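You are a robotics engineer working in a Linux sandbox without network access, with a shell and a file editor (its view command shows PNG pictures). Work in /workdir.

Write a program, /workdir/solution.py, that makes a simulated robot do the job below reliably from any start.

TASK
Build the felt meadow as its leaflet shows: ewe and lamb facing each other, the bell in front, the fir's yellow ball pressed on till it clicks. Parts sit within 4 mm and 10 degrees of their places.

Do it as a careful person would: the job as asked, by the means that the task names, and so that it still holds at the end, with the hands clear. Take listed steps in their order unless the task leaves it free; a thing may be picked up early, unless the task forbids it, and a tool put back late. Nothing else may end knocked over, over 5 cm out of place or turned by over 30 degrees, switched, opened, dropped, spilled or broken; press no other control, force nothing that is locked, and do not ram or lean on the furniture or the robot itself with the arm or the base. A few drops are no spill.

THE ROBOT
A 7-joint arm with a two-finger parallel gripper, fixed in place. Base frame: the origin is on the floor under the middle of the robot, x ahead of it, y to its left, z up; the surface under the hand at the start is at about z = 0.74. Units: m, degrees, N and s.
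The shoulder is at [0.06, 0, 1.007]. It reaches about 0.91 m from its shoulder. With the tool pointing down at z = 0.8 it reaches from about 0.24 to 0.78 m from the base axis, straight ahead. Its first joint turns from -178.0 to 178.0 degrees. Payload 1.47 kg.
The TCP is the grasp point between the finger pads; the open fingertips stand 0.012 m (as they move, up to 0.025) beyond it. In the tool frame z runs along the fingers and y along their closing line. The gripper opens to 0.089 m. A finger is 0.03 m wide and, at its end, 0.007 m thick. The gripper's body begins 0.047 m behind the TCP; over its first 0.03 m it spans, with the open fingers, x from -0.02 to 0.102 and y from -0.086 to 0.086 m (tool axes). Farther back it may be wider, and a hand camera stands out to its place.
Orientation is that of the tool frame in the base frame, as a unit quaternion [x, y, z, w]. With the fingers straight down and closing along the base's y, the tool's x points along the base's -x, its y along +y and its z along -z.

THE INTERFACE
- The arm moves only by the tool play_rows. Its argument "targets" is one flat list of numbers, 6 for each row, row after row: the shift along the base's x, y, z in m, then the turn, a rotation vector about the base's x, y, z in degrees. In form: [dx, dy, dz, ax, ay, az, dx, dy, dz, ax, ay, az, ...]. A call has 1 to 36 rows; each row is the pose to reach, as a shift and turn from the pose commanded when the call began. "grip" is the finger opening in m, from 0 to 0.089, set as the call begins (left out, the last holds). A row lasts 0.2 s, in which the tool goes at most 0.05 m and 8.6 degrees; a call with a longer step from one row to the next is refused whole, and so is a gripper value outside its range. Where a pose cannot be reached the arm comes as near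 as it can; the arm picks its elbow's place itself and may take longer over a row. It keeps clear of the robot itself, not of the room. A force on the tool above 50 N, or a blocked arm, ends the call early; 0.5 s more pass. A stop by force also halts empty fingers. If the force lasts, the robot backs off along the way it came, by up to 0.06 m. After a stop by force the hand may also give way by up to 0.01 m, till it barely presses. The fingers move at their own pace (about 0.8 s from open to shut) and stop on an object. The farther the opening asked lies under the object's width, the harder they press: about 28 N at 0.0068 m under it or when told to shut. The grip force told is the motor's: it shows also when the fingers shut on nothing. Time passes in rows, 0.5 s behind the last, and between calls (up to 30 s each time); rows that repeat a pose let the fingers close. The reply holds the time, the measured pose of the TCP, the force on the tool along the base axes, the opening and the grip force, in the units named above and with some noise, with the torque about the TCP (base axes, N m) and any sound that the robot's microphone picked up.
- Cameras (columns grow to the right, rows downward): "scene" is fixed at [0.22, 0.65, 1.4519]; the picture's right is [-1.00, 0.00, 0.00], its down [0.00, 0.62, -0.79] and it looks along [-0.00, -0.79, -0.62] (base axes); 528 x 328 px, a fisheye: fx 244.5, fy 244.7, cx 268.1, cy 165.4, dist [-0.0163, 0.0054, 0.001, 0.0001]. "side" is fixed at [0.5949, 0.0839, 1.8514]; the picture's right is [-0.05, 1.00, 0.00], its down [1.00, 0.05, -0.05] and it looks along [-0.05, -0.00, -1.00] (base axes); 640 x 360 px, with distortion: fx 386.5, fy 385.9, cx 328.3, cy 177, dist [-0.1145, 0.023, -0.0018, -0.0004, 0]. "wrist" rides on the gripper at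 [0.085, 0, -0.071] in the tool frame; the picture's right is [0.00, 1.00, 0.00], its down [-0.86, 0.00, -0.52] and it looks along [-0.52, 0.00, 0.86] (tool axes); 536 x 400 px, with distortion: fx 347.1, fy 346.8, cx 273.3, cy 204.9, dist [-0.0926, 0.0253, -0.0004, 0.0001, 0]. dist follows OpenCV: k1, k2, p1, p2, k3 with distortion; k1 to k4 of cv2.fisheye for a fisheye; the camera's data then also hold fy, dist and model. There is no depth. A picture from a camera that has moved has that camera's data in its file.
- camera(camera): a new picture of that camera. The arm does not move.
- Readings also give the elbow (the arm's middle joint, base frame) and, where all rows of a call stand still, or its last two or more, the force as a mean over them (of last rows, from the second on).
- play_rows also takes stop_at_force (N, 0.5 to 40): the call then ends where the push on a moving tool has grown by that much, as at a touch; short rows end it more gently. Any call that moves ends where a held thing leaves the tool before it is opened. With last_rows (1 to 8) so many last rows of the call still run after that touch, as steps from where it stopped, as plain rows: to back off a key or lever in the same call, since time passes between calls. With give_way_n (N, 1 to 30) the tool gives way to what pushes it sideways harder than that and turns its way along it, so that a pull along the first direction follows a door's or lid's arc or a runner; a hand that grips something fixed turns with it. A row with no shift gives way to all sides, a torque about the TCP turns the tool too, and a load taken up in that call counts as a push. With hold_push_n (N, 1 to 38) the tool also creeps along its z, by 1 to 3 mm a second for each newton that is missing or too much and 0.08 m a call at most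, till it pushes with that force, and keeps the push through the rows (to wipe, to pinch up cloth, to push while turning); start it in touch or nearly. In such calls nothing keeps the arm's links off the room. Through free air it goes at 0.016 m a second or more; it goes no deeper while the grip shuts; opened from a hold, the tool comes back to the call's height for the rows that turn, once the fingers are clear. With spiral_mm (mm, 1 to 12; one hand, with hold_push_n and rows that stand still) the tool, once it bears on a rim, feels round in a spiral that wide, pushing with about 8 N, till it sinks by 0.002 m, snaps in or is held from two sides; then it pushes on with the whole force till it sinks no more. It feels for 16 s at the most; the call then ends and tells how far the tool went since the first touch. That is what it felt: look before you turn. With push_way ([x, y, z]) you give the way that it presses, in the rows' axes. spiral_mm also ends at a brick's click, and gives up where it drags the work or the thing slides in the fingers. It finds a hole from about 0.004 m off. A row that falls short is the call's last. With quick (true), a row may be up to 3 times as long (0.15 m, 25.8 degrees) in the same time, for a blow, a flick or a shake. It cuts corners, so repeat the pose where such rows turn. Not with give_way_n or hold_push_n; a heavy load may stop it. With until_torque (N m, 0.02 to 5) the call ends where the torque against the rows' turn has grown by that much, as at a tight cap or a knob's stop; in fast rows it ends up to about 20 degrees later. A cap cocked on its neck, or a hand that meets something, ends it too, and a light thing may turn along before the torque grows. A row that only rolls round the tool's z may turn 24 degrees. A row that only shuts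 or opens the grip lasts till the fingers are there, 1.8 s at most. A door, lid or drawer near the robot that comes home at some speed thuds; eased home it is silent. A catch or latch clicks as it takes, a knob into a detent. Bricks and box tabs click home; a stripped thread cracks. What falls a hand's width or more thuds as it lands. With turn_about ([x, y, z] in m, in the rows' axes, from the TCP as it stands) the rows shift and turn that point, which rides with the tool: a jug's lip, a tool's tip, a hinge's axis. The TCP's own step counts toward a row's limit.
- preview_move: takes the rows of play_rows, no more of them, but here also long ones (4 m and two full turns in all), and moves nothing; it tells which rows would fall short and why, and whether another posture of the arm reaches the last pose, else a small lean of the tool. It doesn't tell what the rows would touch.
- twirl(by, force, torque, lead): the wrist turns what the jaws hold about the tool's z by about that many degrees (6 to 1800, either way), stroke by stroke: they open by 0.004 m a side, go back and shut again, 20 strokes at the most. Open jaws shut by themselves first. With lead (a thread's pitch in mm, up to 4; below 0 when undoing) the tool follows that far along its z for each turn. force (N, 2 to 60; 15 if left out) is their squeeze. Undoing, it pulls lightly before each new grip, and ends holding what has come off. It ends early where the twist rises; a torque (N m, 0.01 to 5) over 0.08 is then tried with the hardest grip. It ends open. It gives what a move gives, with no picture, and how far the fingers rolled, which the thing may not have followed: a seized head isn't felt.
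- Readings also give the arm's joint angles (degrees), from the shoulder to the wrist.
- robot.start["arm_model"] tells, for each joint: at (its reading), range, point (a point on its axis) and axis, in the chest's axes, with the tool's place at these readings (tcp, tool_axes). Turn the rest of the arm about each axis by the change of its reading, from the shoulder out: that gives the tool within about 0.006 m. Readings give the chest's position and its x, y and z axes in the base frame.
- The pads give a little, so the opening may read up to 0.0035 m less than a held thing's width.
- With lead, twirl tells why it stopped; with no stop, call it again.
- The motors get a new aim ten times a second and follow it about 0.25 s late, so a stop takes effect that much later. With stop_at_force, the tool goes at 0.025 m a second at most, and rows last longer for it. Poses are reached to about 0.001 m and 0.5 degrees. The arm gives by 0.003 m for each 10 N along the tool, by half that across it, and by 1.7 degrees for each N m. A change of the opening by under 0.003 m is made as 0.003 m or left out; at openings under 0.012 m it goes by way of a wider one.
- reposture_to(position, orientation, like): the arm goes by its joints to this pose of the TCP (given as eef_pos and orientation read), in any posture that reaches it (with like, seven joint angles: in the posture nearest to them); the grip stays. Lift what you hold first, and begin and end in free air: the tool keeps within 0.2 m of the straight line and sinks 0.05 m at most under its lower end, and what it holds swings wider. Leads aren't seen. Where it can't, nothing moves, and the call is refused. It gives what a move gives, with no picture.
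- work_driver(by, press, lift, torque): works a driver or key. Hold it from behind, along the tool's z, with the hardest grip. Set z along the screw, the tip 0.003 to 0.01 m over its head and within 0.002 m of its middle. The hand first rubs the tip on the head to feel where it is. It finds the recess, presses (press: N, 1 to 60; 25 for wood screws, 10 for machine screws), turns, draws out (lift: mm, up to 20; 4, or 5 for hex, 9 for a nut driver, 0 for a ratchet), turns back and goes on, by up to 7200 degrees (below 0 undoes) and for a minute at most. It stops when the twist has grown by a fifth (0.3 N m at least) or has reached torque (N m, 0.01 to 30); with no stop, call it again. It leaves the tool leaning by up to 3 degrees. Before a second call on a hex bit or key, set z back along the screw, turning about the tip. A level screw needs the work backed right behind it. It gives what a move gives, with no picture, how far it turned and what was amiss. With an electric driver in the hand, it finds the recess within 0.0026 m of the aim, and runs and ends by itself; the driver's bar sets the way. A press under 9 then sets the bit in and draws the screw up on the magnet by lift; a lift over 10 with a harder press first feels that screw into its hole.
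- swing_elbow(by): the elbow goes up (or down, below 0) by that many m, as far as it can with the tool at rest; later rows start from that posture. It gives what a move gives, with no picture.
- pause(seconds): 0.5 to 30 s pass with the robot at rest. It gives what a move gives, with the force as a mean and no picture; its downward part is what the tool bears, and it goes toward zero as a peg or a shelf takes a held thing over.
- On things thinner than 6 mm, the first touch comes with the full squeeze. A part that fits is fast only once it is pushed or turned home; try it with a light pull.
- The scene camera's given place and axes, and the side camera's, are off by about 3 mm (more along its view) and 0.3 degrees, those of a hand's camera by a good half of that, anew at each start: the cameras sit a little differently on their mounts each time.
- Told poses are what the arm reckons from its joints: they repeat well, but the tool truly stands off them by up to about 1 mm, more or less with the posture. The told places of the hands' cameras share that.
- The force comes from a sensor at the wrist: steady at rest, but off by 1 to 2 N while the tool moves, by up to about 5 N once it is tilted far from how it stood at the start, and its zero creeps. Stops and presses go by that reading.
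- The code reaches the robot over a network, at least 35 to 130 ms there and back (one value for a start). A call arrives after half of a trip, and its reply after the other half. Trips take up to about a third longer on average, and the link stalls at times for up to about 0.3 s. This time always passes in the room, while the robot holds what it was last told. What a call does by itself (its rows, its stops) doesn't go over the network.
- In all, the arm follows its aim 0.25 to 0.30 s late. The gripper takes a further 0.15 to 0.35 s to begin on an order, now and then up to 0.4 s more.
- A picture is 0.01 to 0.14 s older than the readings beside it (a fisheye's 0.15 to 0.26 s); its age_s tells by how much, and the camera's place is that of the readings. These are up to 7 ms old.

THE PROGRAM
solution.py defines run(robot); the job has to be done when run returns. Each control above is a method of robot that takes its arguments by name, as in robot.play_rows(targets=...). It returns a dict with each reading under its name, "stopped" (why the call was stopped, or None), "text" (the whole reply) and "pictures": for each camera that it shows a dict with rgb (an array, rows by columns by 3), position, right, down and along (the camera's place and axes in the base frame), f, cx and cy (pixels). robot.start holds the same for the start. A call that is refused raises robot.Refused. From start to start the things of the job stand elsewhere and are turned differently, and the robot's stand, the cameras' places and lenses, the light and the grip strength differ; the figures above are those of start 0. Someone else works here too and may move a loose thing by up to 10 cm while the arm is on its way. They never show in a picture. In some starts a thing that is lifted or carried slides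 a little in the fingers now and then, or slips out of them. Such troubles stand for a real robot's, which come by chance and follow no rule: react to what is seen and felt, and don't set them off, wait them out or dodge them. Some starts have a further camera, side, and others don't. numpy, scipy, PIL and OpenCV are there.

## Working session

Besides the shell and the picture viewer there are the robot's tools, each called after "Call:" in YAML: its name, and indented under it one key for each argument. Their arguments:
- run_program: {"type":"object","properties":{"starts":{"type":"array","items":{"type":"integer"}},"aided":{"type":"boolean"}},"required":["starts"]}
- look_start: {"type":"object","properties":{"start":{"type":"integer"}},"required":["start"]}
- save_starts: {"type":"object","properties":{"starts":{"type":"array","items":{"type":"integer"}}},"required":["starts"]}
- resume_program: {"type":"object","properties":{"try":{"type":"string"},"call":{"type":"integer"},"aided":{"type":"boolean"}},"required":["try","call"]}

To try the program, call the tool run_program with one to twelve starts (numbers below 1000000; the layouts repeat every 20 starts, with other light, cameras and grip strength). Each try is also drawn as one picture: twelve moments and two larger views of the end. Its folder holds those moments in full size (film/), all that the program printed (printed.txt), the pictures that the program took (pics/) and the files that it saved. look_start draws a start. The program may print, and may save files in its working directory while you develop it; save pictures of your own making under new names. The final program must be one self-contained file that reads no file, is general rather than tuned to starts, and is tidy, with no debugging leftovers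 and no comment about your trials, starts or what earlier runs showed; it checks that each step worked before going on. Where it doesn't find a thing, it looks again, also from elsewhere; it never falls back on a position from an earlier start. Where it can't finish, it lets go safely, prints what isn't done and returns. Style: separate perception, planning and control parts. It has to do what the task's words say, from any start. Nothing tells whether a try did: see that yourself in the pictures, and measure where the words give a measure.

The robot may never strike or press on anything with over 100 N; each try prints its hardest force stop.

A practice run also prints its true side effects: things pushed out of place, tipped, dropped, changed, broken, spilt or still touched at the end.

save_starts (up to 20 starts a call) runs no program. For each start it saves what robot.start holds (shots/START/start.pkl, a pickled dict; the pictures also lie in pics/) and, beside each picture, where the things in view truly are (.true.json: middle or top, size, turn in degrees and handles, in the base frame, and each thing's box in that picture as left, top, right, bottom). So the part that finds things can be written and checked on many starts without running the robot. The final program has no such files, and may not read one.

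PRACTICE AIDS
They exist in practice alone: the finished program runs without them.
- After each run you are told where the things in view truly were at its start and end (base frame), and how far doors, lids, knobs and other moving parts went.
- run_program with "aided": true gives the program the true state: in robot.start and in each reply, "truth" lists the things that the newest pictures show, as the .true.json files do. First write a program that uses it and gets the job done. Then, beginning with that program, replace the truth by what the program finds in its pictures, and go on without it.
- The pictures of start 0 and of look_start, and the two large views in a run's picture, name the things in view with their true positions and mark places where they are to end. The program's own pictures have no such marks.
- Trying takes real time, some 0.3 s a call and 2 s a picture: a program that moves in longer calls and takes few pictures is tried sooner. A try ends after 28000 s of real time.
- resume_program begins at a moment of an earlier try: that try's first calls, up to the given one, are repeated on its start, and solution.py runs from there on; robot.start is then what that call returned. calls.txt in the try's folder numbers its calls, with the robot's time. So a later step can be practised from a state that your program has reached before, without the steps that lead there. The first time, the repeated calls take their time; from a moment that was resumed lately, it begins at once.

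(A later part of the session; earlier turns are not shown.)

```bash
cd /workdir && cat src/25_scene.py src/30_plan.py
```

```text
class Scene:
    """What is known of the bench: the board, the slab and the small parts, loose or in their seats."""

    def __init__(self):
        self.tone, self.mount = None, CAMERA
        self.board = self.slab = self.ground = None
        self.things, self.seated = [], {}

    def lay_out(self, board, slab=None):
        self.board, self.slab = board, slab
        self.ground = Relief(board).plus(*self.others(*self.things))

    def others(self, *but):
        return [thing for thing in [self.board, self.slab] + self.things if thing and thing not in but]

    def relief(self, without=None):
        return self.ground.plus(*(thing for thing in self.things if thing is not without))

    def loose(self, part):
        return [thing for thing in self.things if thing.part is part and thing not in self.seated.values()]

    def base(self, seat):
        return next((thing for other, thing in self.seated.items() if other.part is seat.base), self.slab)

    def forget(self, thing):
        self.things.remove(thing)
        self.seated = {seat: other for seat, other in self.seated.items() if other is not thing}

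    def on_stand(self, thing):
        return thing.tilt < 8 and any(gap(thing.pose, self.board.pose @ at) < 4 for at in STANDS.get(thing.part, []))

    def fit_on_stand(self, thing, views):
        """The fit of a part that stands in a hole or on a pin, where it can only lean or turn a little."""
        spread = (0.6, 0.6, 0.3, 1.2, 1.2, 0.01) if thing.part.round else (2, 2, 0.3, 0.5, 0.5, 15)
        fitted = refine(thing, views, self.others(thing), spread, (5, 3, 2, 2), pivot=np.zeros(3))
        return fitted, match(fitted, views, self.others(thing))

    def take_stock(self, views):
        """Notes every part that these views show on a stand or lying about."""
        self.things = list(self.seated.values())
        for part, stands in STANDS.items():
            for at in stands:
                thing, rating = self.fit_on_stand(Thing(part, self.board.pose @ at), views)
                if rating.good:
                    self.things.append(thing)
        for part in sorted({seat.part for seat in SEATS}, key=lambda part: -part.areas.sum()):
            self.spot(part, views)

    def spot(self, part, views):
        """Looks for a missing part in the views."""
        if sum(thing.part is part for thing in self.things) < sum(seat.part is part for seat in SEATS):
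            found = find(part, views, self.others(), self.ground)
            if found:
                self.things.append(found[0])

    def update(self, thing, views):
        """Fits a loose thing anew to close views; tells whether the last of them still shows it there."""
        others = self.others(thing)
        if self.on_stand(thing):
            fitted = self.fit_on_stand(thing, views)[0]
        else:
            fitted = locate(thing.part, views, thing.middle, others, self.ground)[0]
        if all(match(fitted, [view], others).good for view in views):
            thing.pose = fitted.pose
            return True
        self.forget(thing)
        self.spot(thing.part, views[-1:])
        return False

    def fit_base(self, seat, view, held):
        """The fit of what a part is about to go on, exact at the seat; None if it is not where it was."""
        base = self.base(seat)
        others = self.others(base) + [held]
        pivot, spread = seat.at[:3, 3], (1.5, 1.5, 0.4, 0.7, 0.7, 2)
        if base.part is SLAB:
            spread = (1.0, 1.0, 0.1, 0.01, 0.01, 0.2)
        elif base.part is TRUNK:
            pivot, spread = np.zeros(3), (0.4, 0.4, 0.3, 2, 2, 0.01)
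        fitted = refine(base, [view], others, spread, (8, 5, 3, 2, 2), pivot=pivot)
        return fitted if match(fitted, [view], others).edge > 0.35 else None

    def fit_held(self, held, hold, view, tool):
        """The fit of what the hand holds, which may have slid down or swung between the pads."""
        def fit(start, spread):
            fitted = refine(Thing(held.part, start), [view], [], spread, (6, 4, 3, 2), tool[:3, :3], np.array(hold.at))
            return fitted, match(fitted, [view], [])

        best = fit(held.pose, (0.8, 0.6, 1.5, 0.5, 1.2, 0.01 if held.part.round else 2))
        return best

    def fit_seated(self, seat, views):
        """The fit of a part at its seat, its match, and how far it stands off sideways, upward and in angle."""
        goal, known = self.base(seat).pose @ seat.at, self.seated.get(seat)
        others = self.others(known)
        spread = (0.8, 0.8, 2.5, 1.5, 1.5, 0.01 if seat.part.round else 3)
        fits = [refine(Thing(seat.part, raised(goal, lift)), views, others, spread, pivot=np.array(seat.mouth))
                for lift in (0, seat.depth - seat.enough, min(seat.depth, 12))]
        thing, rating = max(((fit, match(fit, views, others)) for fit in fits),
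                            key=lambda pair: pair[1].score - 0.01 * gap(pair[0].pose, goal))
        shift = thing.middle - carry(goal, seat.part.middle)
        angle = angle_between(thing.pose[:3, 2], goal[:3, 2]) if seat.part.round else np.linalg.norm(swing(goal, thing.pose))
        return thing, rating, (np.hypot(*shift[:2]), shift[2], angle)


# ---------------------------------------------------------------------------------------------
# Planning: grasps, views and paths that the arm reaches and that keep the hand off everything.
# ---------------------------------------------------------------------------------------------

SHOULDER = np.array([60.0, 0.0, 1007.0])
FINGERS_DOWN = np.diag([-1.0, 1.0, -1.0])
LONGEST_STRETCH = 644.0
FINGER_GAPS = (8.0, 5.0, 3.5)   # room between an open finger and a part, best first
ROW_SHIFT, ROW_TURN = 45.0, 7.5


def hand_turn(yaw, lean=0.0, roll=0.0):
    """The tool's orientation: the camera looks toward yaw, and more level the greater the lean."""
    angles = np.stack(np.broadcast_arrays(yaw, np.negative(lean), roll), -1)
    return Rotation.from_euler("ZYX", angles, degrees=True).as_matrix() @ FINGERS_DOWN


def hand_angles(tools):
    """About the angle of the last joint, and the hand's lean and roll."""
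    rot = tools[..., :3, :3] @ FINGERS_DOWN
    return (wrap(heading(tools[..., :3, 3] - SHOULDER) + 180 - heading(rot[..., 0])),
            np.degrees(np.arcsin(np.clip(rot[..., 2, 0], -1, 1))),
            np.degrees(np.arctan2(rot[..., 2, 1], rot[..., 2, 2])))


def flange(tools):
    """Where the hand joins the arm, seen from the shoulder."""
    return tools[..., :3, 3] - 247 * tools[..., :3, 2] - SHOULDER


def stretch(tools):
    """How far the arm's wrist has to be from its shoulder."""
    along, end = tools[..., :3, 2], flange(tools)
    outward = unit(end - along * (end * along).sum(-1, keepdims=True))
    return np.linalg.norm(end - 76 * outward, axis=-1)


def strain(tools):
    """How awkward these poses are for the arm; infinite where it cannot take them."""
    wrist, lean, roll = hand_angles(tools)
    length = stretch(tools)
    cost = (lean / 20) ** 2 + (roll / 12) ** 2 + (wrist / 110) ** 4 + np.maximum(length - 620, 0) / 8
    clear = np.linalg.norm(flange(tools)[..., :2], axis=-1) > 200
    able = clear & (length < LONGEST_STRETCH) & (abs(wrist) < 135) & (abs(lean) < 61) & (abs(roll) < 31)
    return np.where(able, cost, np.inf)


def within_reach(tool):
    """The pose, drawn in toward the robot as far as the arm needs."""
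    inward = unit((SHOULDER - tool[:3, 3]) * (1, 1, 0))
    tools = shifted(tool, np.outer(np.arange(0, 150, 3), inward))
    return tools[(stretch(tools) < LONGEST_STRETCH).argmax()]


def skin(corners, step):
    """Points all over the surface of a convex shape."""
    points = []
    for a, b, c in corners[ConvexHull(corners).simplices]:
        count = int(np.linalg.norm([b - a, c - a, c - b], axis=1).max() / step * 1.5) + 1
        i, j = np.nonzero(np.add.outer(range(count + 1), range(count + 1)) <= count)
        points.append(a + (np.outer(i, b - a) + np.outer(j, c - a)) / count)
    points = np.vstack(points)
    return np.vstack([corners, points[np.unique((points / step).round(), axis=0, return_index=True)[1]]])


@lru_cache(maxsize=None)
def hand_points(opening):
    """Points on the fingers' ends, and points on the rest of the hand."""
    shapes = fingers(opening)
    ends = [skin(corners, 4.5) for corners in shapes[::3]]
    rest = [skin(corners, 13) for corners in shapes[1::3] + shapes[2::3] + HAND[:-2]]
    return np.float32(np.vstack(ends)), np.float32(np.vstack(rest + [skin(corners, 26) for corners in HAND[-2:]]))


class Relief:
    """The heights of the things on the bench, on a grid in the board's frame."""
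    CELL = 1.5
    CORNER = np.array([-660.0, -480.0])
    SHAPE = (860, 600)

    def __init__(self, board, ground=None):
        self.board, self.back = board, inverse(board.pose)
        self.heights = np.full(self.SHAPE, TABLE_TOP, np.float32) if ground is None else ground.copy()

    def cells(self, points):
        flat = (points @ np.float32(self.back[:2, :3].T) + np.float32(self.back[:2, 3] - self.CORNER)) / self.CELL + 0.5
        return tuple(np.moveaxis(np.clip(flat, 0, np.subtract(self.SHAPE, 1)).astype(np.int32), -1, 0))

    def grid(self):
        """The places of the rows and of the columns in the board's frame."""
        return [corner + self.CELL * index for corner, index in zip(self.CORNER, np.ogrid[:self.SHAPE[0], :self.SHAPE[1]])]

    def height(self, points):
        return self.heights[self.cells(points)]

    def on_table(self, point):
        x, y, _ = carry(self.back, point)
        return -500 < x < 425 and -190 < y < 205

    def plus(self, *things):
        out = Relief(self.board, self.heights)
        for thing, piece in ((thing, piece) for thing in things for piece in thing.part.pieces if piece.faces is None):
            rows, columns = (np.arange(i.min(), i.max() + 1) for i in self.cells(carry(thing.pose, piece.corners)))
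            cells = np.stack(np.meshgrid(rows, columns, indexing="ij"), -1).reshape(-1, 2)
            above = np.c_[cells * self.CELL + self.CORNER, np.full(len(cells), 500)]
            into = inverse(thing.pose) @ self.board.pose
            drops = piece.entry(carry(into, above), -into[:3, 2])
            index = tuple(cells.T)
            out.heights[index] = np.maximum(out.heights[index], self.board.pose[2, 3] + 500 - drops)
        return out


class Space:
    """Where the hand may be. A pose that clears the relief can be reached straight from above."""

    def __init__(self, relief):
        self.relief = relief
        heights = np.maximum(relief.heights, furniture(*relief.grid()), dtype=np.float32)
        self.tight, self.roomy, self.wide = (
            cv2.dilate(heights, cv2.getStructuringElement(cv2.MORPH_ELLIPSE, (size, size))) for size in (3, 7, 11))

    def _above(self, tools, points, *maps):
        points = np.float32(points) @ np.float32(np.swapaxes(tools[:, :3, :3], 1, 2)) + np.float32(tools[:, None, :3, 3])
        cells = self.relief.cells(points)
        return [(points[..., 2] - heights[cells]).min(1) for heights in maps]

    def room(self, tools, opening):
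        """How much lower the hand could go at each pose, and whether its fingers come close to something."""
        ends, rest = hand_points(round(opening))
        tight, roomy = self._above(tools, ends, self.tight, self.roomy)
        return np.minimum(tight - 0.7, self._above(tools, rest, self.wide)[0] - 3), roomy < np.minimum(tight - 2, 0)

    def headroom(self, tools, opening, load=np.zeros((0, 3))):
        """How far the hand and its load are above everything near them, and how far above the board."""
        ends, rest = hand_points(round(opening))
        points = np.vstack([ends[::3], rest, load])
        return self._above(tools, points, self.wide, np.broadcast_to(MAT_TOP, self.wide.shape))

    def hides(self, tools, targets):
        """Whether something stands between the camera and each target."""
        eyes = tools[:, :3, :3] @ CAMERA_AT + tools[:, :3, 3]
        points = targets + (eyes - targets) * np.linspace(0.15, 0.9, 30)[:, None, None]
        return (points[..., 2] < self.relief.height(points)).any(0)


def view_pose(target, yaw, dip, distance):
    rot = hand_turn(yaw, CAMERA_DIP - dip)
    along = rot @ [-np.cos(np.radians(CAMERA_DIP)), 0, np.sin(np.radians(CAMERA_DIP))]
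    return pose(target - along * np.asarray(distance)[..., None] - rot @ CAMERA_AT, rot)


def plan_view(space, target, yaws, dip, distance):
    """The tool's pose for a look at a target, as near as may be to one of these yaws."""
    yaw, dips, scale = np.array(list(product(yaws[0] + np.arange(0, 360, 12), dip + np.arange(-8, 41, 8), (1, 1.2, 1.5, 2)))).T
    tools = view_pose(target, yaw, dips, distance * scale)
    aside = abs(wrap(np.subtract.outer(yaw, yaws))).min(1)
    costs = 0.2 * strain(raised(tools, 15)) + (aside / 30) ** 2 + ((dips - dip) / 14) ** 2 + 4 * (scale - 1)
    costs += 6 * space.hides(tools, target)
    for chosen in np.array_split(np.argsort(costs), 12):
        near, low = space.headroom(tools[chosen], WIDEST)
        free = chosen[(near > 20) & (low > 75) & np.isfinite(costs[chosen])]
        if len(free):
            return tools[free[0]]
    raise Trouble("there is no place to look from")


def state_of(tool):
    """A pose as (x, y, z, wrist, lean, roll); paths run straight in these."""
    return np.r_[tool[:3, 3], hand_angles(tool)]


def tools_at(states):
    yaws = heading(states[:, :3] - SHOULDER) + 180 - states[:, 3]
    return pose(states[:, :3], hand_turn(yaws, states[:, 4], states[:, 5]))


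def paced(states, step):
    """Tool poses, a row apart, along a line of states that lie close together."""
    turns = np.linalg.norm(swing(tools_at(states[:-1]), tools_at(states[1:])), axis=1)
    shifts = np.linalg.norm(np.diff(states[:, :3], axis=0), axis=1)
    effort = np.cumsum(np.r_[0, np.maximum(shifts / step, turns / ROW_TURN)])
    marks = np.linspace(0, effort[-1], int(effort[-1]) + 2)[1:]
    return list(tools_at(np.column_stack([np.interp(marks, effort, column) for column in states.T])))


def straight(start, goal, step):
    return paced(np.linspace(start, goal, 30), step)


def arch(heights):
    """The lowest line over these heights that never sags."""
    index = np.arange(len(heights))
    top = np.sort(ConvexHull(np.c_[np.r_[index, 0, index[-1]], np.r_[heights, 0, 0]]).vertices)[:-2]
    return np.interp(index, top, heights[top])


def flight(space, start, goal, opening, load):
    """Rows that rise, cross over everything and come down; None if the arm cannot go that way."""
    length = np.linalg.norm((goal - start)[:2])
    share = np.linspace(0, 1, int(max(length / 8, abs(goal - start)[3:].max() / 3)) + 3)
    states = start + np.outer(share, goal - start)
    tools = tools_at(states)
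    near, low = space.headroom(tools, opening, load)
    underway = np.minimum(share, 1 - share) * length > 60
    lift = arch(states[:, 2] + np.max([0 * near, 15 - near, np.where(underway, 80 - low, 0)], axis=0)) - states[:, 2]
    if stretch(raised(tools, lift)).max() > LONGEST_STRETCH + 5:
        return None
    states[:, 2] += lift
    rows = paced(states, ROW_SHIFT)
    if lift[0] > 2:
        rise = straight(start, states[0], 30)
        rows = rise + rise[-1:] + rows
    if lift[-1] > 2:
        rows += rows[-1:] + straight(states[-1], goal, 25)
    return rows


def plan_route(space, start, goal, opening, load):
    """Rows to the goal: straight over, or else by way of the open middle of the board, turning there."""
    end = state_of(goal)
    ways = [[start, end]]
    for x in (0, 200):
        hub = carry(space.relief.board.pose, (x, -110, 190))
        ways.append([start, np.r_[hub, start[3:]], np.r_[hub, end[3:]], end])
    for way in ways:
        legs = [flight(space, a, b, opening, load) for a, b in zip(way, way[1:])]
        if None not in legs:
            return sum(legs, [])[:-1] + [goal]
    raise Trouble("there is no free way")


@dataclass(eq=False)
class Grasp:
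    hold: Hold
    tool: np.ndarray
    opening: float
    held: np.ndarray            # the part's pose in the tool frame


@dataclass(eq=False)
class Placing:
    goal: np.ndarray            # the part's pose
    opening: float
    short: float                # how far above its goal the part has to be let go


@dataclass(eq=False)
class Target:
    """The poses in which a part may end, how far above them it first touches, and from where it may drop."""
    goals: np.ndarray
    depth: float
    slack: float


def twins(part):
    """The turns of a part that leave it as it was."""
    spins = pose(rot=turn(UP, np.arange(0, 360, 15 if part.round else 360)))
    flipped = pose((0, 0, part.height), turn([1.0, 0, 0], 180)) @ spins
    return np.vstack([spins, flipped]) if part.reversible else spins


def grips(part):
    """Each way to hold a part: its hold, the tool's pose in the part's frame, and its cost."""
    for rank, hold in enumerate(part.holds):
        for way, lean in product(hold.ways or (90,), np.arange(-180, 180, 7.5)):
            rot = hand_turn(way - 90, lean)
            for slide, (shallow, bite) in product((0, 4, -4, 8, -8, 11.5, -11.5), enumerate(hold.bites)):
                at = hold.at + rot @ (slide, 0, bite - fingertip(hold.width))
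                yield hold, pose(at, rot), 5 * rank + shallow + (slide / 8) ** 2


def clearances(shut_space, open_space, tools, width, slack=0.0, depth=1.0):
    """For each pose: the cost of the best opening, that opening, and how far short the hand has to stop."""
    shut, cramped = shut_space.room(tools, width)
    options = []
    for rank, spare in enumerate(FINGER_GAPS):
        opening = min(width + 2 * spare, WIDEST)
        room, close = open_space.room(tools, opening)
        short = np.maximum(-np.minimum(room, shut), 0)
        cost = 0.7 * rank + 1.5 * (close | cramped) + 4 * short / depth
        options.append([np.where(short <= slack, cost, np.inf), np.full(len(tools), opening), short])
    options = np.array(options)
    return options[options[:, 0].argmin(0), :, np.arange(len(tools))].T


def reach_costs(tools, rise):
    return np.maximum(strain(tools), strain(raised(tools, rise)))


def place_costs(space, tools, width, target, goals):
    costs, openings, shorts = clearances(space, space, tools, width, target.slack, target.depth)
    return costs + 2 * space.hides(raised(tools, target.depth + 40), goals[:, :3, 3] + UP * (target.depth + 3)), openings, shorts


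def plan_grasp(space, thing, target, wrist, variety=0):
    """The best grasp of a thing that also lets the hand put it on the target, or None.
    After a failure, variety makes other grasps come first."""
    holds, local, own = zip(*grips(thing.part))
    local = np.array(local)[:, None]
    starts, beside = thing.pose @ twins(thing.part), Space(space.relief.plus(thing))
    rng = np.random.default_rng(variety)
    picks, places = starts @ local, target.goals @ local
    pick_strain = reach_costs(picks, 25) + abs(hand_angles(picks)[0] - wrist) / 150 + rng.random(len(starts)) * variety
    place_strain = reach_costs(places, target.depth + 15)
    own = own + rng.random(len(own)) * variety
    bounds = own + pick_strain.min(1) + place_strain.min(1)
    best, least = None, np.inf
    for k in np.argsort(bounds):
        if bounds[k] >= least:
            break
        a, b = (np.flatnonzero(costs[k] - costs[k].min() < least - bounds[k]) for costs in (pick_strain, place_strain))
        taking, openings, _ = clearances(space, beside, picks[k, a], holds[k].width)
        if taking.min() + bounds[k] >= least:
            continue
        putting = place_costs(space, places[k, b], holds[k].width, target, target.goals[b])[0]
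        turning = abs(np.subtract.outer(hand_angles(picks[k, a])[0], hand_angles(places[k, b])[0])) / 200
        totals = own[k] + np.add.outer(taking + pick_strain[k, a], putting + place_strain[k, b]) + turning
        if totals.min() < least:
            least, i = totals.min(), totals.min(1).argmin()
            best = Grasp(holds[k], picks[k, a[i]], openings[i], inverse(local[k, 0]))
    return best


def plan_placing(space, held, width, target, wrist, stickiness=200):
    """The best way to put what the hand holds on the target, or None."""
    tools = target.goals @ inverse(held)
    costs, openings, shorts = place_costs(space, tools, width, target, target.goals)
    costs = costs + reach_costs(tools, target.depth + 15) + abs(hand_angles(tools)[0] - wrist) / stickiness
    best = costs.argmin()
    return Placing(target.goals[best], openings[best], shorts[best]) if np.isfinite(costs[best]) else None


def seat_target(seat, base):
    return Target(base.pose @ seat.at @ twins(seat.part), seat.depth, seat.depth - seat.enough)


def parking_targets(relief, thing):
    """Ways to set a thing down on the freest spot of the board: upright first, then ever more tilted."""
    x, y = relief.grid()
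    free = cv2.distanceTransform(np.uint8(abs(relief.heights - MAT_TOP) < 1), cv2.DIST_L2, 5) * relief.CELL
    spots = carry(relief.board.pose, np.stack(np.broadcast_arrays(x, y, MAT_TOP - TABLE_TOP), -1)[::4, ::4])
    merit = (np.minimum(free[::4, ::4], thing.part.radius + 35) - np.linalg.norm(spots - thing.middle, axis=-1) / 60
             - np.maximum(np.linalg.norm((spots - SHOULDER)[..., :2], axis=-1) - 600, 0) / 4)
    spot = spots.reshape(-1, 3)[merit.argmax()]
    for tilt in (0, 15, 30, 60, 85):
        if tilt == 0 or tilt < thing.tilt - 20:
            tips = turn([[1.0, 0, 0], [-1, 0, 0], [0, 1, 0], [0, -1, 0]][:4 if tilt else 1], tilt)
            rots = (turn(UP, np.arange(0, 360, 15))[:, None] @ tips).reshape(-1, 3, 3)
            at = spot - rots @ thing.part.middle
            at[:, 2] = MAT_TOP - (rots[:, 2] @ thing.part.corners.T).min(1)
            yield Target(pose(at, rots), 6.0, 6.0)


def sighting(tool, load, point):
    """The tool's pose drawn aside till the camera sees a point past the fingers and their load."""
    def bearing(points):
        return np.degrees(np.arctan2(CAMERA_AT[0] - points[..., 0], points[..., 2] - CAMERA_AT[2]))

    edge = bearing(np.vstack([load, box((PAD,), (0,), (-10, 25))])).min()
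    for back in range(0, 80, 5):
        aside = shifted(tool, -back * unit(tool[:3, 0] * (1, 1, 0)))
        if bearing(carry(inverse(aside), point)) < edge - 5:
            break
    return aside
```

```bash
cd /workdir && cat src/40_arm.py src/50_job.py
```

```text
# ---------------------------------------------------------------------------------------------
# Control: the arm's moves and what it feels.
# ---------------------------------------------------------------------------------------------

class Dropped(Trouble):
    """What the hand held has slipped out."""


class Arm:
    def __init__(self, robot):
        self.robot = robot
        self._read(robot.start)
        self.aim = self.pose        # the pose that the arm was last told to hold

    def _read(self, reply):
        self.pose = pose(1000 * np.array(reply["eef_pos"]), Rotation.from_quat(reply["orientation"]).as_matrix())
        self.force = np.array(reply.get("mean force", reply["force"]))
        self.opening, self.squeeze = 1000 * reply["grip_width"], reply["gripper_force"]
        self.last_joint = reply["joint angles"][6]
        self.clicked = any(word in reply.get("text", "").partition("heard")[2] for word in ("snap", "click"))

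    @property
    def state(self):
        """The aim as (x, y, z, wrist, lean, roll), with the wrist's angle on the side where the joint is."""
        state = state_of(self.aim)
        state[3] = self.last_joint + wrap(state[3] - self.last_joint)
        return state

    def play(self, poses, opening=None, **options):
        """Goes through the poses, one a row; tells whether a touch that was asked for ended the move."""
        if opening is not None:
            options["grip"] = float(opening) / 1000
        for first in range(0, len(poses), 36):
            rows, start = np.array(poses[first:first + 36]), self.aim
            shifts = (rows[:, :3, 3] - start[:3, 3]) / 1000
            try:
                reply = self.robot.play_rows(targets=np.c_[shifts, swing(start, rows)].ravel().tolist(), **options)
            except self.robot.Refused as refusal:
                raise Trouble(f"a move was refused: {refusal}") from None
            self._read(reply)
            self.aim, stopped = rows[-1], reply["stopped"]
            if stopped and "as much as was asked" in stopped:
                way = unit(shifts[-1])
                self.aim = pose(start[:3, 3] + way * (way @ (self.pose[:3, 3] - start[:3, 3])), self.pose[:3, :3])
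                return True
            if stopped:
                self.aim = self.pose
                raise (Dropped if "left the tool" in stopped else Trouble)(stopped)
        return False

    def _off(self, goal):
        """How far the hand is from a pose; a degree counts as 1.5 mm."""
        return max(gap(self.pose, goal), 1.5 * np.linalg.norm(swing(self.pose, goal)))

    def travel(self, rows, opening=None):
        """Goes through free air and checks that it arrived."""
        self.play(rows + rows[-1:], opening)
        if self._off(rows[-1]) > 1.5:
            self.aim = self.pose
        if self._off(rows[-1]) > 6:
            raise Trouble("the arm falls short")

    def line(self, goal, step):
        return straight(self.state, state_of(goal), step)

    def slide(self, by, step=15):
        """Shifts the hand in a straight line, or as near to it as the arm reaches."""
        self.travel(self.line(within_reach(shifted(self.aim, by)), step))

    def feel(self, goal, force, step=5):
        """Goes toward a pose in a straight line; tells whether it touched something on the way."""
        return self.play(self.line(goal, step) + [goal], stop_at_force=force)

    def settle(self, goal):
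        """Makes up for what is missing of a pose that the hand has all but reached."""
        for _ in range(3):
            if self._off(goal) > 0.65:
                self.aim = self.pose
                self.play([goal, goal])

    def grip(self, opening):
        self.play([self.aim], opening)

    def picture(self):
        return self.robot.camera(camera="wrist")["pictures"]["wrist"]


# ---------------------------------------------------------------------------------------------
# The job: survey the bench, then put each part in its seat in the leaflet's order.
# ---------------------------------------------------------------------------------------------

TRIES = 9                       # for each seat
HOPS = [(0, 0, 0)] + [(radius * np.cos(angle), radius * np.sin(angle), 0) for radius, count in ((1.1, 5), (2.2, 9))
                      for angle in np.linspace(0, 2 * np.pi, count, endpoint=False)]


class Job:
    def __init__(self, robot):
        self.arm, self.scene = Arm(robot), Scene()
        self.held = self.hold = None        # the part in the hand, posed in the tool frame, and how it is held
        self.last_seen = None               # where the part that is being worked on last was
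        self.clicked = False

    # Moving and looking

    def go(self, goal, opening=None, without=None):
        """Takes the hand and its load to a pose; the fingers move only once they are clear."""
        arm, space = self.arm, Space(self.scene.relief(without))
        load = np.zeros((0, 3)) if self.held is None else carry(self.held.pose, self.held.part.corners)
        width = max(arm.opening, opening or 0)
        if opening is not None and abs(opening - arm.opening) > 3:
            lack = 8 - min(space.headroom(arm.aim[None], size)[0][0] for size in (arm.opening, opening))
            if lack > 0:
                arm.slide(UP * min(lack, 160), 30)
        arm.travel(plan_route(space, arm.state, goal, width, load), opening)

    def look(self):
        return View(self.arm.picture(), self.arm.pose, self.arm.opening, self.scene.tone, self.scene.mount)

    def look_at(self, target, yaws, dip, distance):
        self.go(plan_view(Space(self.scene.relief()), target, np.array(yaws), dip, distance), WIDEST)
        return self.look()

    @property
    def ahead(self):
        """The yaw with which the camera looks across the board toward the robot's side."""
        return heading(-self.scene.board.pose[:3, 1])

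    # The survey

    def find_board(self):
        """Looks down from high up, in a fan round the robot, till the whole board has been seen."""
        arm, scene, views = self.arm, self.scene, []
        arm.slide(UP * max(1100 - arm.aim[2, 3], 1), ROW_SHIFT)
        for bearing in (20, 50, -10, 80, -40, 110, -70):
            target = SHOULDER * (1, 1, 0) + turn(UP, bearing) @ (490, 0, MAT_TOP)
            arm.travel(arm.line(view_pose(target, bearing + 180, 92, 570), ROW_SHIFT), WIDEST)
            picture = arm.picture()
            scene.tone = board_tone(picture["rgb"]) if scene.tone is None else scene.tone
            if scene.tone is not None:
                views.append(View(picture, arm.pose, arm.opening, scene.tone, scene.mount))
                found = rectangle(views, "mat", MAT_TOP)
                if found and abs(np.array(found[1]) - np.ptp(BOARD.corners, axis=0)[:2]).max() < 20:
                    facing = 180 * (carry(inverse(found[0]), SHOULDER)[1] > 0)
                    return scene.lay_out(Thing(BOARD, found[0] @ pose((0, 0, TABLE_TOP - MAT_TOP), turn(UP, facing))))
        raise Trouble("the board is not to be seen")

    def scan(self, aside=0, height=380):
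        """Pictures of the whole board from above."""
        spots = [carry(self.scene.board.pose, (x, -10, MAT_TOP - TABLE_TOP)) for x in (-340, -170, 0, 170, 320)]
        if gap(pose(spots[-1]), self.arm.pose) < gap(pose(spots[0]), self.arm.pose):
            spots.reverse()
        return [self.look_at(spot, [self.ahead + aside], 90, height) for spot in spots]

    def round_the_slab(self):
        """Pictures of the slab from three sides."""
        middle = raised(self.scene.slab.pose, SLAB_HEIGHT)[:3, 3]
        return [self.look_at(middle, [self.ahead + aside], dip, 300) for aside, dip in ((-75, 70), (0, 82), (75, 70))]

    def survey(self):
        """Finds the board, the slab, what is built so far and the parts that lie about."""
        scene = self.scene
        if scene.board is None:
            self.find_board()
        for aside in (0, 40, -40):
            views = self.scan(aside)
            board, slab = flat_thing(BOARD, views, [], TABLE_TOP), flat_thing(SLAB, views, [], MAT_TOP)
            if board and slab:
                break
        else:
            raise Trouble("the slab is not to be seen")
        if scene.slab:
            for thing in scene.seated.values():
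                thing.pose = slab.pose @ inverse(scene.slab.pose) @ thing.pose
        scene.lay_out(board, slab)
        close = self.round_the_slab()
        if not scene.seated:
            slab, scene.mount = calibrate(slab, close + views)
        scene.lay_out(refine(board, views, [], (3, 3, 0.1, 0.01, 0.01, 1), (3, 2)),
                      refine(slab, close, scene.things, (2, 2, 0.1, 0.01, 0.01, 1), (3, 2)))
        scene.take_stock(views + close)

    def search(self, part):
        """A loose part of this kind; if none is known, looks where it last was and then everywhere."""
        scene = self.scene
        if not scene.loose(part) and self.last_seen is not None:
            spot = np.r_[self.last_seen[:2], MAT_TOP]
            toward = heading(SHOULDER - spot)
            scene.spot(part, [self.look_at(spot, [toward + aside], 78, 290) for aside in (-50, 50)])
        for aside, height in ((0, 330), (60, 300), (-60, 300)):
            if not scene.loose(part):
                scene.spot(part, self.scan(aside, height))
        if not scene.loose(part):
            raise Trouble(f"the {part.name} is not to be seen")
        return scene.loose(part)[0]

    # Taking a part

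    def choose(self, thing, seat, variety):
        """A grasp and its target: the seat, or first a free spot for a part that lies tipped or hemmed in."""
        space = Space(self.scene.relief(thing))
        direct, parking = [seat_target(seat, self.scene.base(seat))], list(parking_targets(space.relief, thing))
        slender = thing.part in (BLACK_LEG, BROWN_LEG, TRUNK)
        targets = direct + parking if slender or thing.tilt < 8 else parking[:1] + direct * (thing.tilt < 35) + parking[1:]
        for target in targets:
            grasp = plan_grasp(space, thing, target, self.arm.state[3], variety)
            if grasp:
                return grasp, None if target in direct else target
        return None, None

    def approach(self, thing, seat, variety):
        """Measures a thing from the side and from right above; gives its grasp and a parking target, if any."""
        scene, views = self.scene, []
        grasp, parking = self.choose(thing, seat, variety)
        yaw = heading(-grasp.tool[:3, 0] if grasp else SHOULDER - thing.middle)
        for side_look in ([] if scene.on_stand(thing) and grasp else [True]) + [False]:
            if side_look:
                views.append(self.look_at(thing.middle, [yaw + 70, yaw - 70], 62, 170))
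            elif grasp is None:
                views.append(self.look_at(thing.middle, [yaw], 75, 170))
            else:
                top = carry(thing.pose, thing.part.corners)[:, 2].max()
                self.go(within_reach(raised(grasp.tool, max(top + 45 - grasp.tool[2, 3], 45))), grasp.opening)
                views.append(self.look())
            self.last_seen = thing.middle
            if not scene.update(thing, views):
                raise Trouble(f"the {thing.part.name} is not where it was")
            grasp, parking = self.choose(thing, seat, variety)
        if grasp is None:
            raise Trouble(f"there is no way to grip the {thing.part.name}")
        return grasp, parking

    def take(self, thing, grasp):
        arm, hold = self.arm, grasp.hold
        top = carry(thing.pose, thing.part.corners)[:, 2].max()
        self.go(within_reach(raised(grasp.tool, max(top + 32 - grasp.tool[2, 3], 25))), grasp.opening)
        blocked = arm.feel(raised(grasp.tool, 25), 4) or arm.feel(raised(grasp.tool, 3), 4)
        if not blocked:
            arm.settle(raised(grasp.tool, 3))
            if arm.feel(grasp.tool, 3, 1.5):
                arm.slide(UP * 0.7)
        if blocked:
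            raise Trouble(f"the fingers met something at the {thing.part.name}")
        arm.grip(hold.width - hold.squeeze if hold.squeeze else 0)
        if abs(arm.opening - hold.width + 1.5) > 4.5 or arm.squeeze < 1.5:
            arm.grip(grasp.opening)
            raise Trouble(f"the grip on the {thing.part.name} is not as planned")
        held = inverse(arm.pose) @ grasp.tool @ grasp.held
        held[1, 3] -= carry(held, hold.at)[1]
        self.scene.forget(thing)
        self.held, self.hold = Thing(thing.part, held), hold
        arm.slide(UP * 18, 6)

    # Putting it down

    def placing(self, target, stickiness):
        space = Space(self.scene.relief())
        return plan_placing(space, self.held.pose, self.hold.width, target, self.arm.state[3], stickiness)

    def release(self, opening, away):
        part, tool = self.held.part, self.arm.pose
        self.arm.grip(opening)
        thing, self.held = Thing(part, tool @ self.held.pose), None
        self.last_seen = thing.middle
        self.scene.things.append(thing)
        self.arm.slide(away)
        return thing

    def park(self, targets):
        """Sets down what the hand holds on a free spot."""
        arm = self.arm
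        placing = next(filter(None, (self.placing(target, 200) for target in targets)), None)
        if placing is None:
            raise Trouble(f"there is no way to set the {self.held.part.name} down")
        tool = raised(placing.goal @ inverse(self.held.pose), placing.short)
        self.go(raised(tool, 20))
        arm.feel(raised(tool, 0 if placing.short else -3), 3, 2.5)
        self.release(placing.opening, -25 * tool[:3, 2])

    def sight(self, seat):
        """Hovers over a seat and measures both it and the part in the hand; gives the seat's base as seen."""
        arm, scene, held = self.arm, self.scene, self.held
        base = scene.base(seat)
        placing = self.placing(seat_target(seat, base), 200)
        if placing is None:
            raise Trouble(f"the {held.part.name} does not reach its seat as it is held")
        mouth = carry(base.pose @ seat.at, np.add(seat.mouth, UP * seat.depth))
        hover = raised(placing.goal @ inverse(held.pose), seat.depth + 35)
        self.go(within_reach(sighting(hover, carry(held.pose, held.part.corners), mouth)))
        view = self.look()
        fitted, rating = scene.fit_held(Thing(held.part, arm.pose @ held.pose), self.hold, view, arm.pose)
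        if rating.fill < 0.2:
            raise Trouble(f"the {held.part.name} is not in the hand as planned")
        held.pose = inverse(arm.pose) @ fitted.pose
        return scene.fit_base(seat, view, fitted)

    def insert(self, seat, base, placing):
        """Lowers the part into its seat, trying all round where it sits on the rim; tells whether it went in."""
        arm, axis = self.arm, base.pose[:3, 2]
        entry = shifted(placing.goal @ inverse(self.held.pose), axis * seat.depth)
        travel = seat.depth - placing.short
        arm.feel(within_reach(shifted(entry, axis * 15)), 4)
        if not arm.feel(shifted(entry, axis * 4), 4):
            arm.settle(shifted(entry, axis * 4))
        for hop in HOPS:
            start = shifted(entry, hop)
            if any(hop):
                lifted = shifted(arm.aim, axis * max(2.5 + sunk, 2.5))
                arm.play(arm.line(lifted, 4) + [lifted] + 2 * [shifted(start, axis * max(2.5, 2.5 - sunk))])
            for force in (3, 6):
                touched = arm.feel(shifted(start, -axis * (travel + (0 if placing.short else 6))), force, 2)
                sunk = (entry[:3, 3] - arm.pose[:3, 3]) @ axis
                if sunk > travel - 1.5:
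                    break
            if sunk > seat.enough:
                if touched or placing.short:
                    return True
                break
        arm.slide(axis * (15 + max(sunk, 0)))
        return False

    def put(self, seat):
        for _ in range(3):
            base = self.sight(seat)
            if base is None:
                raise Trouble(f"the {seat.base.name} is not where it was")
            if base.part is not SLAB:
                self.scene.base(seat).pose = base.pose
            placing = self.placing(seat_target(seat, base), 10)
            if placing and self.insert(seat, base, placing):
                self.scene.seated[seat] = self.release(placing.opening, UP * 20)
                return
        raise Trouble(f"the {seat.part.name} does not go in")

    def look_across(self, thing):
        """A picture of a thing from one side of where the camera is now."""
        yaw = heading(-self.arm.aim[:3, 0])
        return self.look_at(thing.middle, [yaw + 60, yaw - 60], 58, 180)

    def press(self, seat, most):
        """Presses a part down with the shut fingertips, till it clicks or the force is this much."""
        arm, thing = self.arm, self.scene.seated[seat]
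        axis = self.scene.base(seat).pose[:3, 2]
        top = carry(thing.pose, np.add(seat.mouth, UP * thing.part.height))
        rots = np.array([hand_turn(heading(SHOULDER - top) + aside, lean) for aside, lean in product((0, -40, 40), range(0, -21, -4))])
        tools = pose(top - rots[..., 2] * fingertip(0), rots)
        tool = tools[reach_costs(tools, 10).argmin()]
        self.go(within_reach(raised(tool, 25)), 0)
        arm.feel(raised(tool, 4), 4)
        arm.settle(raised(tool, 4))
        idle, clicked = arm.force, False
        arm.feel(shifted(tool, -axis * 14), 3, 1.5)
        for _ in range(30):
            clicked |= arm.clicked
            if clicked or (arm.force - idle) @ axis > most:
                break
            aside = np.cross(axis, np.cross(tool[:3, 3] - arm.pose[:3, 3], axis))
            arm.play(2 * [shifted(arm.aim, 0.7 * aside - 1.6 * axis)])
        arm.play([shifted(arm.aim, axis * rise) for rise in (8, 16, 24)])
        arm.aim = arm.pose
        return clicked

    def confirm(self, seat):
        """Checks that a part sits in its seat, and presses it home if it has to be."""
        scene, thing = self.scene, self.scene.seated[seat]
        for _ in range(3):
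            fitted, rating, (aside, high, angle) = scene.fit_seated(seat, [self.look_across(thing)])
            if not rating.good or aside > 3.3 or angle > 8:
                break
            thing.pose = fitted.pose
            if seat.part is BALL and not self.clicked:
                self.clicked = self.press(seat, 42)
            elif high > 2.8 and seat.part not in TIERS:
                self.press(seat, 8)
            elif high <= 2.8:
                return
        scene.forget(thing)
        raise Trouble(f"the {seat.part.name} does not sit in its place")

    # The whole

    def step(self, seat, variety):
        thing = self.search(seat.part)
        grasp, parking = self.approach(thing, seat, variety)
        self.take(thing, grasp)
        if parking:
            self.park([parking])
        else:
            self.put(seat)
            self.confirm(seat)

    def free_the_hand(self, trouble):
        """After a trouble: backs off, and sets down what the hand still holds."""
        for _ in range(3):
            try:
                if self.held and (isinstance(trouble, Dropped) or self.arm.opening < 3):
                    self.held, self.last_seen = None, self.arm.pose[:3, 3]
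                self.arm.slide(UP * 25)
                if self.held:
                    thing = Thing(self.held.part, self.arm.pose @ self.held.pose @ pose(rot=turn([1.0, 0, 0], 180)))
                    self.park(parking_targets(self.scene.relief(), thing))
                return
            except Trouble as another:
                trouble = another

    def build(self):
        self.survey()
        for seat in SEATS:
            failures = 0
            for _ in range(TRIES):
                if seat not in self.scene.seated:
                    try:
                        self.step(seat, failures)
                    except Trouble as trouble:
                        print(f"Trouble with the {seat.part.name}: {trouble}")
                        failures += 1
                        self.free_the_hand(trouble)
            if seat not in self.scene.seated:
                return
            self.last_seen = None


def run(robot):
    job = Job(robot)
    try:
        job.build()
    except Trouble as trouble:
        print(f"Stopped: {trouble}")
    missing = [seat.part.name for seat in SEATS if seat not in job.scene.seated]
    print("Not done: " + ", ".join(missing) if missing else "The meadow is built.")
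```

```bash
cd /workdir && cat dev/trace.py dev/lib.py dev/lg.sh dev/show.py; cat tmp/p1.py; ls runs; nproc; free -g
```

```text
# ---- development tracing (not part of the final program)
import sys, pickle, time, traceback, zlib
np.set_printoptions(precision=1, suppress=True, linewidth=200)
_T = dict(n=0, t=0.0, calls=0, truth={}, job=None, cpu=time.process_time())
def _log(*a): print(f"[{_T['t']:.0f}s c{_T['calls']}]", *a, flush=True)
def _truth(r):
    t = r.get('truth')
    if t: _T['truth'] = t if isinstance(t, list) else t.get('things', [])
_read0 = Arm._read
def _read(self, reply):
    _read0(self, reply); _T['t'] = reply['time']; _T['reply'] = {k: v for k, v in reply.items() if k not in ('pictures', 'truth')}
    if 'heard' in reply.get('text', ''): _log('   HEARD', reply['text'].partition('heard')[2][:60].split('\n')[0])
Arm._read = _read
_play0 = Arm.play
def _play(self, poses, *a, **k):
    _T['calls'] += (len(poses) + 35) // 36
    return _play0(self, poses, *a, **k)
Arm.play = _play
def _picture(self):
    r = self.robot.camera(camera='wrist'); _T['calls'] += 1; _T['n'] += 1; _truth(r); j = _T['job']; sc = j.scene
    p = dict(r['pictures']['wrist']); p['jpg'] = cv2.imencode('.png', p.pop('rgb'))[1]
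    pickle.dump(dict(picture=p, state=_T['reply'], truth=_T['truth'], tone=sc.tone, mount=sc.mount, where=[f.name for f in traceback.extract_stack()[-5:-1]],
                     things=[(t.part.name, t.pose) for t in sc.others()], seated={SEATS.index(s): sc.others().index(t) for s, t in sc.seated.items()},
                     held=j.held and (j.held.part.name, j.held.pose, j.held.part.holds.index(j.hold))), open(f"v{_T['n']:03d}.pkl", 'wb'))
    return r['pictures']['wrist']
Arm.picture = _picture
def _wrap(cls, name, show):
    f = getattr(cls, name)
    def g(self, *a, **k):
        pre = [x.pose.copy() if isinstance(x, Thing) else None for x in a]
        out = f(self, *a, **k); s = show(self, a, out, pre)
        if s: _log(s)
        return out
    setattr(cls, name, g)
_m = lambda m: f"m{m.seen:.2f}/{m.fill:.2f}/{m.edge:.2f}"
def _d(a, b, part, R=np.eye(3), at=None):
    at = part.middle if at is None else at
    return f"d{(carry(b, at) - carry(a, at)) @ R} r{swing(a, b) @ R}"
_N = {'black leg':BLACK_LEG,'brown leg':BROWN_LEG,'ewe body':EWE,'lamb body':LAMB,'ewe head':EWE_HEAD,'lamb head':LAMB_HEAD,'bell collar':COLLAR,'tail pompom':POMPOM,'felt top ball':BALL,'largest fir tier':TIERS[0],'large fir tier':TIERS[1],'small fir tier':TIERS[2],'smallest fir tier':TIERS[3],'fir trunk':TRUNK}
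def _vs(thing, tool=np.eye(4)):
    c = carry(thing.pose, (thing.part.corners.min(0) + thing.part.corners.max(0)) / 2)
    T = [t for t in _T['truth'] if _N.get(t['name']) is thing.part]
    if not T: return ''
    t = min(T, key=lambda t: np.linalg.norm(np.array(t['centre']) * 1000 - c))
    return f"TRUE{(np.array(t['centre']) * 1000 - c) @ tool[:3, :3]} tilt{t.get('tilt')}" + ('' if thing.part.round else f" yaw{wrap(t['yaw'] - heading(thing.pose[:3, 0])):.0f}")
_wrap(Scene, 'take_stock', lambda s, a, o, p: 'stock ' + '; '.join(f"{t.part.name[:7]} {carry(inverse(s.board.pose), t.middle)[:2].round().astype(int)} t{t.tilt:.0f}" for t in s.things if not s.on_stand(t)) + f" | on stands {sum(s.on_stand(t) for t in s.things)} mount {s.mount[:3,3]}")
_wrap(Scene, 'update', lambda s, a, o, p: f"  v{_T['n']} update {a[0].part.name} {o} " + (f"d{a[0].middle - carry(p[0], a[0].part.middle)} tilt{a[0].tilt:.0f} " + ' '.join(_m(match(a[0], [v], s.others(a[0]))) for v in a[1]) + ' ' + _vs(a[0]) if o else ''))
_wrap(Scene, 'fit_held', lambda s, a, o, p: f"  v{_T['n']} held {_d(p[0], o[0].pose, a[0].part, a[3][:3,:3], a[1].at)} {_m(o[1])} {_vs(o[0], a[3])}")
_wrap(Scene, 'fit_base', lambda s, a, o, p: f"  v{_T['n']} base " + ('NONE' if o is None else f"{_d(s.base(a[0]).pose, o.pose, o.part, at=np.add(a[0].at[:3,3], UP*a[0].depth))} {_m(match(o, [a[1]], s.others(s.base(a[0])) + [a[2]]))}"))
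_wrap(Scene, 'fit_seated', lambda s, a, o, p: f"  v{_T['n']} seated {a[0].part.name} {np.array(o[2])} {_m(o[1])} {_vs(Thing(a[0].part, s.base(a[0]).pose @ a[0].at))}")
_wrap(Job, 'take', lambda s, a, o, p: f"TAKE {a[0].part.name} h{a[0].part.holds.index(a[1].hold)} at{carry(a[1].held, a[1].hold.at)} ang{np.array(hand_angles(a[1].tool))} w{s.arm.opening:.1f} gf{s.arm.squeeze}")
_wrap(Job, 'park', lambda s, a, o, p: "PARKED")
_wrap(Job, 'press', lambda s, a, o, p: f"  pressed {o}")
_feel0 = Arm.feel
def _feel(self, goal, force, step=5):
    o = _feel0(self, goal, force, step)
    if o: _T.setdefault('touch', []).append(round(float(self.pose[2, 3] - goal[2, 3]), 1))
    return o
Arm.feel = _feel
_ins0 = Job.insert
def _ins(self, seat, base, placing):
    _T['touch'] = []; o = _ins0(self, seat, base, placing)
    _log(f"  insert {o} short{placing.short:.1f} touches(above end){_T['touch']} ang{np.array(hand_angles(self.arm.pose))} F{self.arm.force}"); return o
Job.insert = _ins
_init0 = Job.__init__
def _init(self, robot): _T['job'] = self; _init0(self, robot)
Job.__init__ = _init
_run0 = run
def run(robot):
    out = sys.stdout; sys.stdout = open('log.txt', 'w'); _truth(robot.start)
    try: _run0(robot)
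    except Exception: traceback.print_exc(file=sys.stdout)
    _log('END cpu', round(time.process_time() - _T['cpu'])); sys.stdout.flush(); sys.stdout = out
    print(''.join(l for l in open('log.txt') if l.startswith(('Trouble', 'Stopped', 'Not done', 'The meadow')) or 'Error' in l or 'END' in l)[-900:])
import pickle,glob,os,time,sys
_src=''.join(open(f).read() for f in sorted(glob.glob('/workdir/src/*.py')))
open('/workdir/tmp/built.py','w').write(_src); sys.path.insert(0,'/workdir/tmp')
exec(compile(_src,'/workdir/tmp/built.py','exec'))
np.set_printoptions(precision=2,suppress=True,linewidth=170)
def rd(f): return pickle.load(open(f,'rb'))
def toolpose(s): return pose(1000*np.array(s['eef_pos']),Rotation.from_quat(s['orientation']).as_matrix())
def load(f,tone=None,mount=CAMERA):
    r=rd(f); p=r['pictures']['wrist']; s=r['state']
    v=View(p,toolpose(s),1000*s['grip_width'],board_tone(p['rgb']) if tone is None else tone,mount); v.rgb=p['rgb']; v.tool=toolpose(s); v.name=os.path.basename(f)[:-4]; v.opening=1000*s['grip_width']; return v
PAL=dict(mat=(120,80,170),grass=(110,200,60),fir=(0,100,70),wood=(230,170,70),beige=(0,220,220),brown=(130,60,20),white=(255,255,255),dark=(60,60,60),red=(255,0,0),yellow=(255,255,0),cloth=(170,130,0),shade=(0,0,120))
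def labels(v):
    im=sum(v._chances[n][...,None]/255*np.array(c) for n,c in PAL.items()); im[~v.clear]=im[~v.clear]*0.5+[100,0,60]; return im.astype(np.uint8)
def crop(v,things,others=(),size=240,text='',centre=None,span=None,img=None):
    t=things[0]; uv=v.pixels(carry(t.pose,t.part.corners)); m=(uv.max(0)+uv.min(0))/2 if centre is None else centre; sc=size/(span or (uv.max(0)-uv.min(0)).max()*1.15+14)
    im=cv2.warpAffine(v.rgb if img is None else img,np.array([[-sc,0,size/2+m[0]*sc],[0,-sc,size/2+m[1]*sc]]),(size,size),flags=cv2.INTER_CUBIC)
    for t in things:
        for p,P,n in outline(v,t,in_the_way(v,t,others)):
            for q in v.pixels(P): 
                x,y=np.round(size/2-(q-m)*sc).astype(int)
                if 0<=x<size and 0<=y<size: im[y:y+2,x:x+2]=(0,255,255)
    for k,l in enumerate(text.split('\n')): cv2.putText(im,l,(2,12+13*k),0,0.42,(255,255,0),1)
    return im
def sheet(ims,cols,out='/workdir/tmp/a.png'):
    ims=list(ims)
    while len(ims)%cols: ims.append(ims[0]*0)
    cv2.imwrite(out,np.vstack([np.hstack(ims[i:i+cols]) for i in range(0,len(ims),cols)])[...,::-1])
NAMES={'meadow slab':SLAB,'black leg':BLACK_LEG,'brown leg':BROWN_LEG,'ewe body':EWE,'lamb body':LAMB,'ewe head':EWE_HEAD,'lamb head':LAMB_HEAD,'bell collar':COLLAR,'tail pompom':POMPOM,'felt top ball':BALL,'largest fir tier':TIERS[0],'large fir tier':TIERS[1],'small fir tier':TIERS[2],'smallest fir tier':TIERS[3],'fir trunk':TRUNK}
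SETS=(0,2,3,4,6,8,11,12,13,16,19)
def truth(i):
    T=rd(f'/workdir/data/{i}/things.pkl'); out={}
    for n,t in T.items():
        if n in NAMES:
            p=NAMES[n]; R=turn(UP,t['yaw']); c=(p.corners.min(0)+p.corners.max(0))/2; out[p]=Thing(p,pose(np.array(t['centre'])*1000-R@c,R)); out[p].true=t
    t=T['fir trunk']; RB=turn(UP,t['yaw']); o=np.array(t['centre'])*1000-RB@[230,-40,0]; o[2]=740; out[BOARD]=Thing(BOARD,pose(o,RB))
    return out
PARTS={p.name:p for p in [BOARD,*NAMES.values()]}
_M={}
def mount_of(run):
    if run not in _M:
        _M[run]=CAMERA; _M[run]=calibrate([shot(run,n) for n in range(1,5)])
    return _M[run]
def shot(run,n):
    """a traced picture: view with .scene, .held, .truth"""
    r=rd(f'/workdir/runs/{run}/v{n:03d}.pkl'); p=r['picture']; p['rgb']=cv2.imdecode(p['jpg'],1); s=r['state']
    if run<'021': r['mount']=mount_of(run)
    v=View(p,toolpose(s),1000*s['grip_width'],r['tone'] if r['tone'] is not None else board_tone(p['rgb']),r['mount']); v.rgb=p['rgb']; v.tool=toolpose(s); v.r=r
    sc=v.scene=Scene(); T=[Thing(PARTS[n],q) for n,q in r['things']]; sc.tone,sc.mount=r['tone'],r['mount']
    if T:
        sc.things=[t for t in T if t.part not in (BOARD,SLAB)]; sc.lay_out(*[t for t in T if t.part in (BOARD,SLAB)]); sc.seated={SEATS[i]:T[k] for i,k in r['seated'].items()}
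    v.held=r['held'] and Thing(PARTS[r['held'][0]],v.tool@r['held'][1]); v.hold=r['held'] and v.held.part.holds[r['held'][2]]
    v.truth=[t for t in r['truth'] if t['name'] in NAMES]
    return v
def full(v,things=None,text=''):
    im=v.rgb.copy(); T=(v.scene.things+([v.held] if v.held else [])) if things is None else things
    for t in T:
        for p,P,n in outline(v,t,in_the_way(v,t,v.scene.others())):
            for x,y in v.pixels(P).round().astype(int):
                if 0<=x<536 and 0<=y<400: im[y,x]=(0,255,255)
    cv2.putText(im,text,(4,16),0,0.55,(255,255,0),1); return im
#!/bin/bash
# lg.sh run from-pattern lines
sed -n "/$2/,\$p" /workdir/runs/$1/log.txt | head -${3:-40} | sed -e 's/ \+/ /g' -e 's/\[ /[/g' -e 's/ \]/]/g' -e 's/touches(above end)/T/' | cut -c1-${4:-150}
exec(open('/workdir/dev/lib.py').read())
ns=[int(a) for a in sys.argv[2:]]; sheet([full(shot(sys.argv[1],n),text=f'v{n}') for n in ns],min(3,len(ns)) if len(ns)!=4 else 2)
exec(open('dev/lib.py').read())
sv=rd('tmp/survey.pkl'); PARTS={p.name:p for p in [BOARD,*NAMES.values()]}
for i in map(int,sys.argv[1:]):
    things=[Thing(PARTS[n],p) for n,p in sv[i]]; board,slab=things[:2]; things=things[2:]
    ground=Relief(board).plus(board,slab); base={SLAB:slab}; tool=pose((400,100,1000),hand_turn(200)); print('---',i)
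    for seat in SEATS:
        t0=time.time()
        c=[t for t in things if t.part is seat.part and not hasattr(t,'done')]
        if not c: print(seat.part.name,'missing'); t=Thing(seat.part,np.eye(4)); things.append(t); t.pose=base[seat.base].pose@seat.at; t.done=1; base[seat.part]=t; continue
        t=c[0]; sp=Space(ground.plus(*[o for o in things if o is not t])); tg=seat_target(seat,base[seat.base]); note=''
        if t.tilt>8:
            for k,pt in enumerate(parking_targets(sp.relief,t)):
                g=plan_grasp(sp,t,pt,0)
                if g: break
            if g is None: print(seat.part.name,'NO PARK',t.tilt)
            else:
                pl=plan_placing(sp,g.held,g.hold.width,pt,0); note=f' parked(tilt {t.tilt:.0f} k{k} hold{t.part.holds.index(g.hold)} {np.round(hand_angles(g.tool))} -> {np.round(hand_angles(pl.goal@inverse(g.held)))})'; t.pose=pl.goal
        g=plan_grasp(sp,t,tg,hand_angles(tool)[0])
        if g is None: print(seat.part.name,'NO GRASP',note)
        else:
            pl=plan_placing(sp,g.held,g.hold.width,tg,hand_angles(g.tool)[0]); put=pl.goal@inverse(g.held); load=carry(g.held,t.part.corners); r=''
            full=Space(sp.relief.plus(t))
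            try:
                y=heading(-g.tool[:3,0]); v=plan_view(full,t.middle,[y+70,y-70],62,170); r+=f' view d{np.linalg.norm(carry(v,CAMERA_AT)-t.middle):.0f} {abs(wrap(heading(-v[:3,0])-y)):.0f}'
                r+=' rows %d'%len(plan_route(full,state_of(tool),v,60,load[:0])); r+=' %d'%len(plan_route(full,state_of(v),raised(g.tool,25),60,load[:0]))
                r+=' %d'%len(plan_route(sp,state_of(raised(g.tool,15)),raised(put,seat.depth+15),g.hold.width,load))
            except Trouble as e: r+=' !! '+str(e)
            hp=carry(g.held,g.hold.at)
            if note or '!!' in r or seat.part not in (BLACK_LEG,BROWN_LEG) or abs(hp[0])>1: print(f'{seat.part.name[:11]:11s} h{t.part.holds.index(g.hold)} sl{-hp[0]:.0f} bite{fingertip(g.hold.width)-hp[2]:.0f} gap{(g.opening-g.hold.width)/2:.0f}/{(pl.opening-g.hold.width)/2:.0f} short{pl.short:.0f}',np.round(hand_angles(g.tool)).astype(int),np.round(hand_angles(put)).astype(int),f'{stretch(g.tool):.0f}{r} {time.time()-t0:.1f}s{note}'); tool=raised(put,40)
        t.pose=base[seat.base].pose@seat.at; t.done=1; base[seat.part]=t
002_start9
003_start9
004_start9
005_start17
006_start9
007_start9
008_start9
009_start9
010_start9
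011_start9
012_start9
013_start29
013_start49
013_start69
014_start49
014_start9
015_start13
015_start2
016_start0
016_start11
016_start12
016_start16
016_start19
016_start3
016_start4
016_start6
016_start8
018_start3
018_start9
019_start3
019_start9
020_start11
020_start16
020_start2
020_start29
020_start4
020_start69
2
               total        used        free      shared  buff/cache   available
Mem:               3           0           3           0           0           3
Swap:              0           0           0
```

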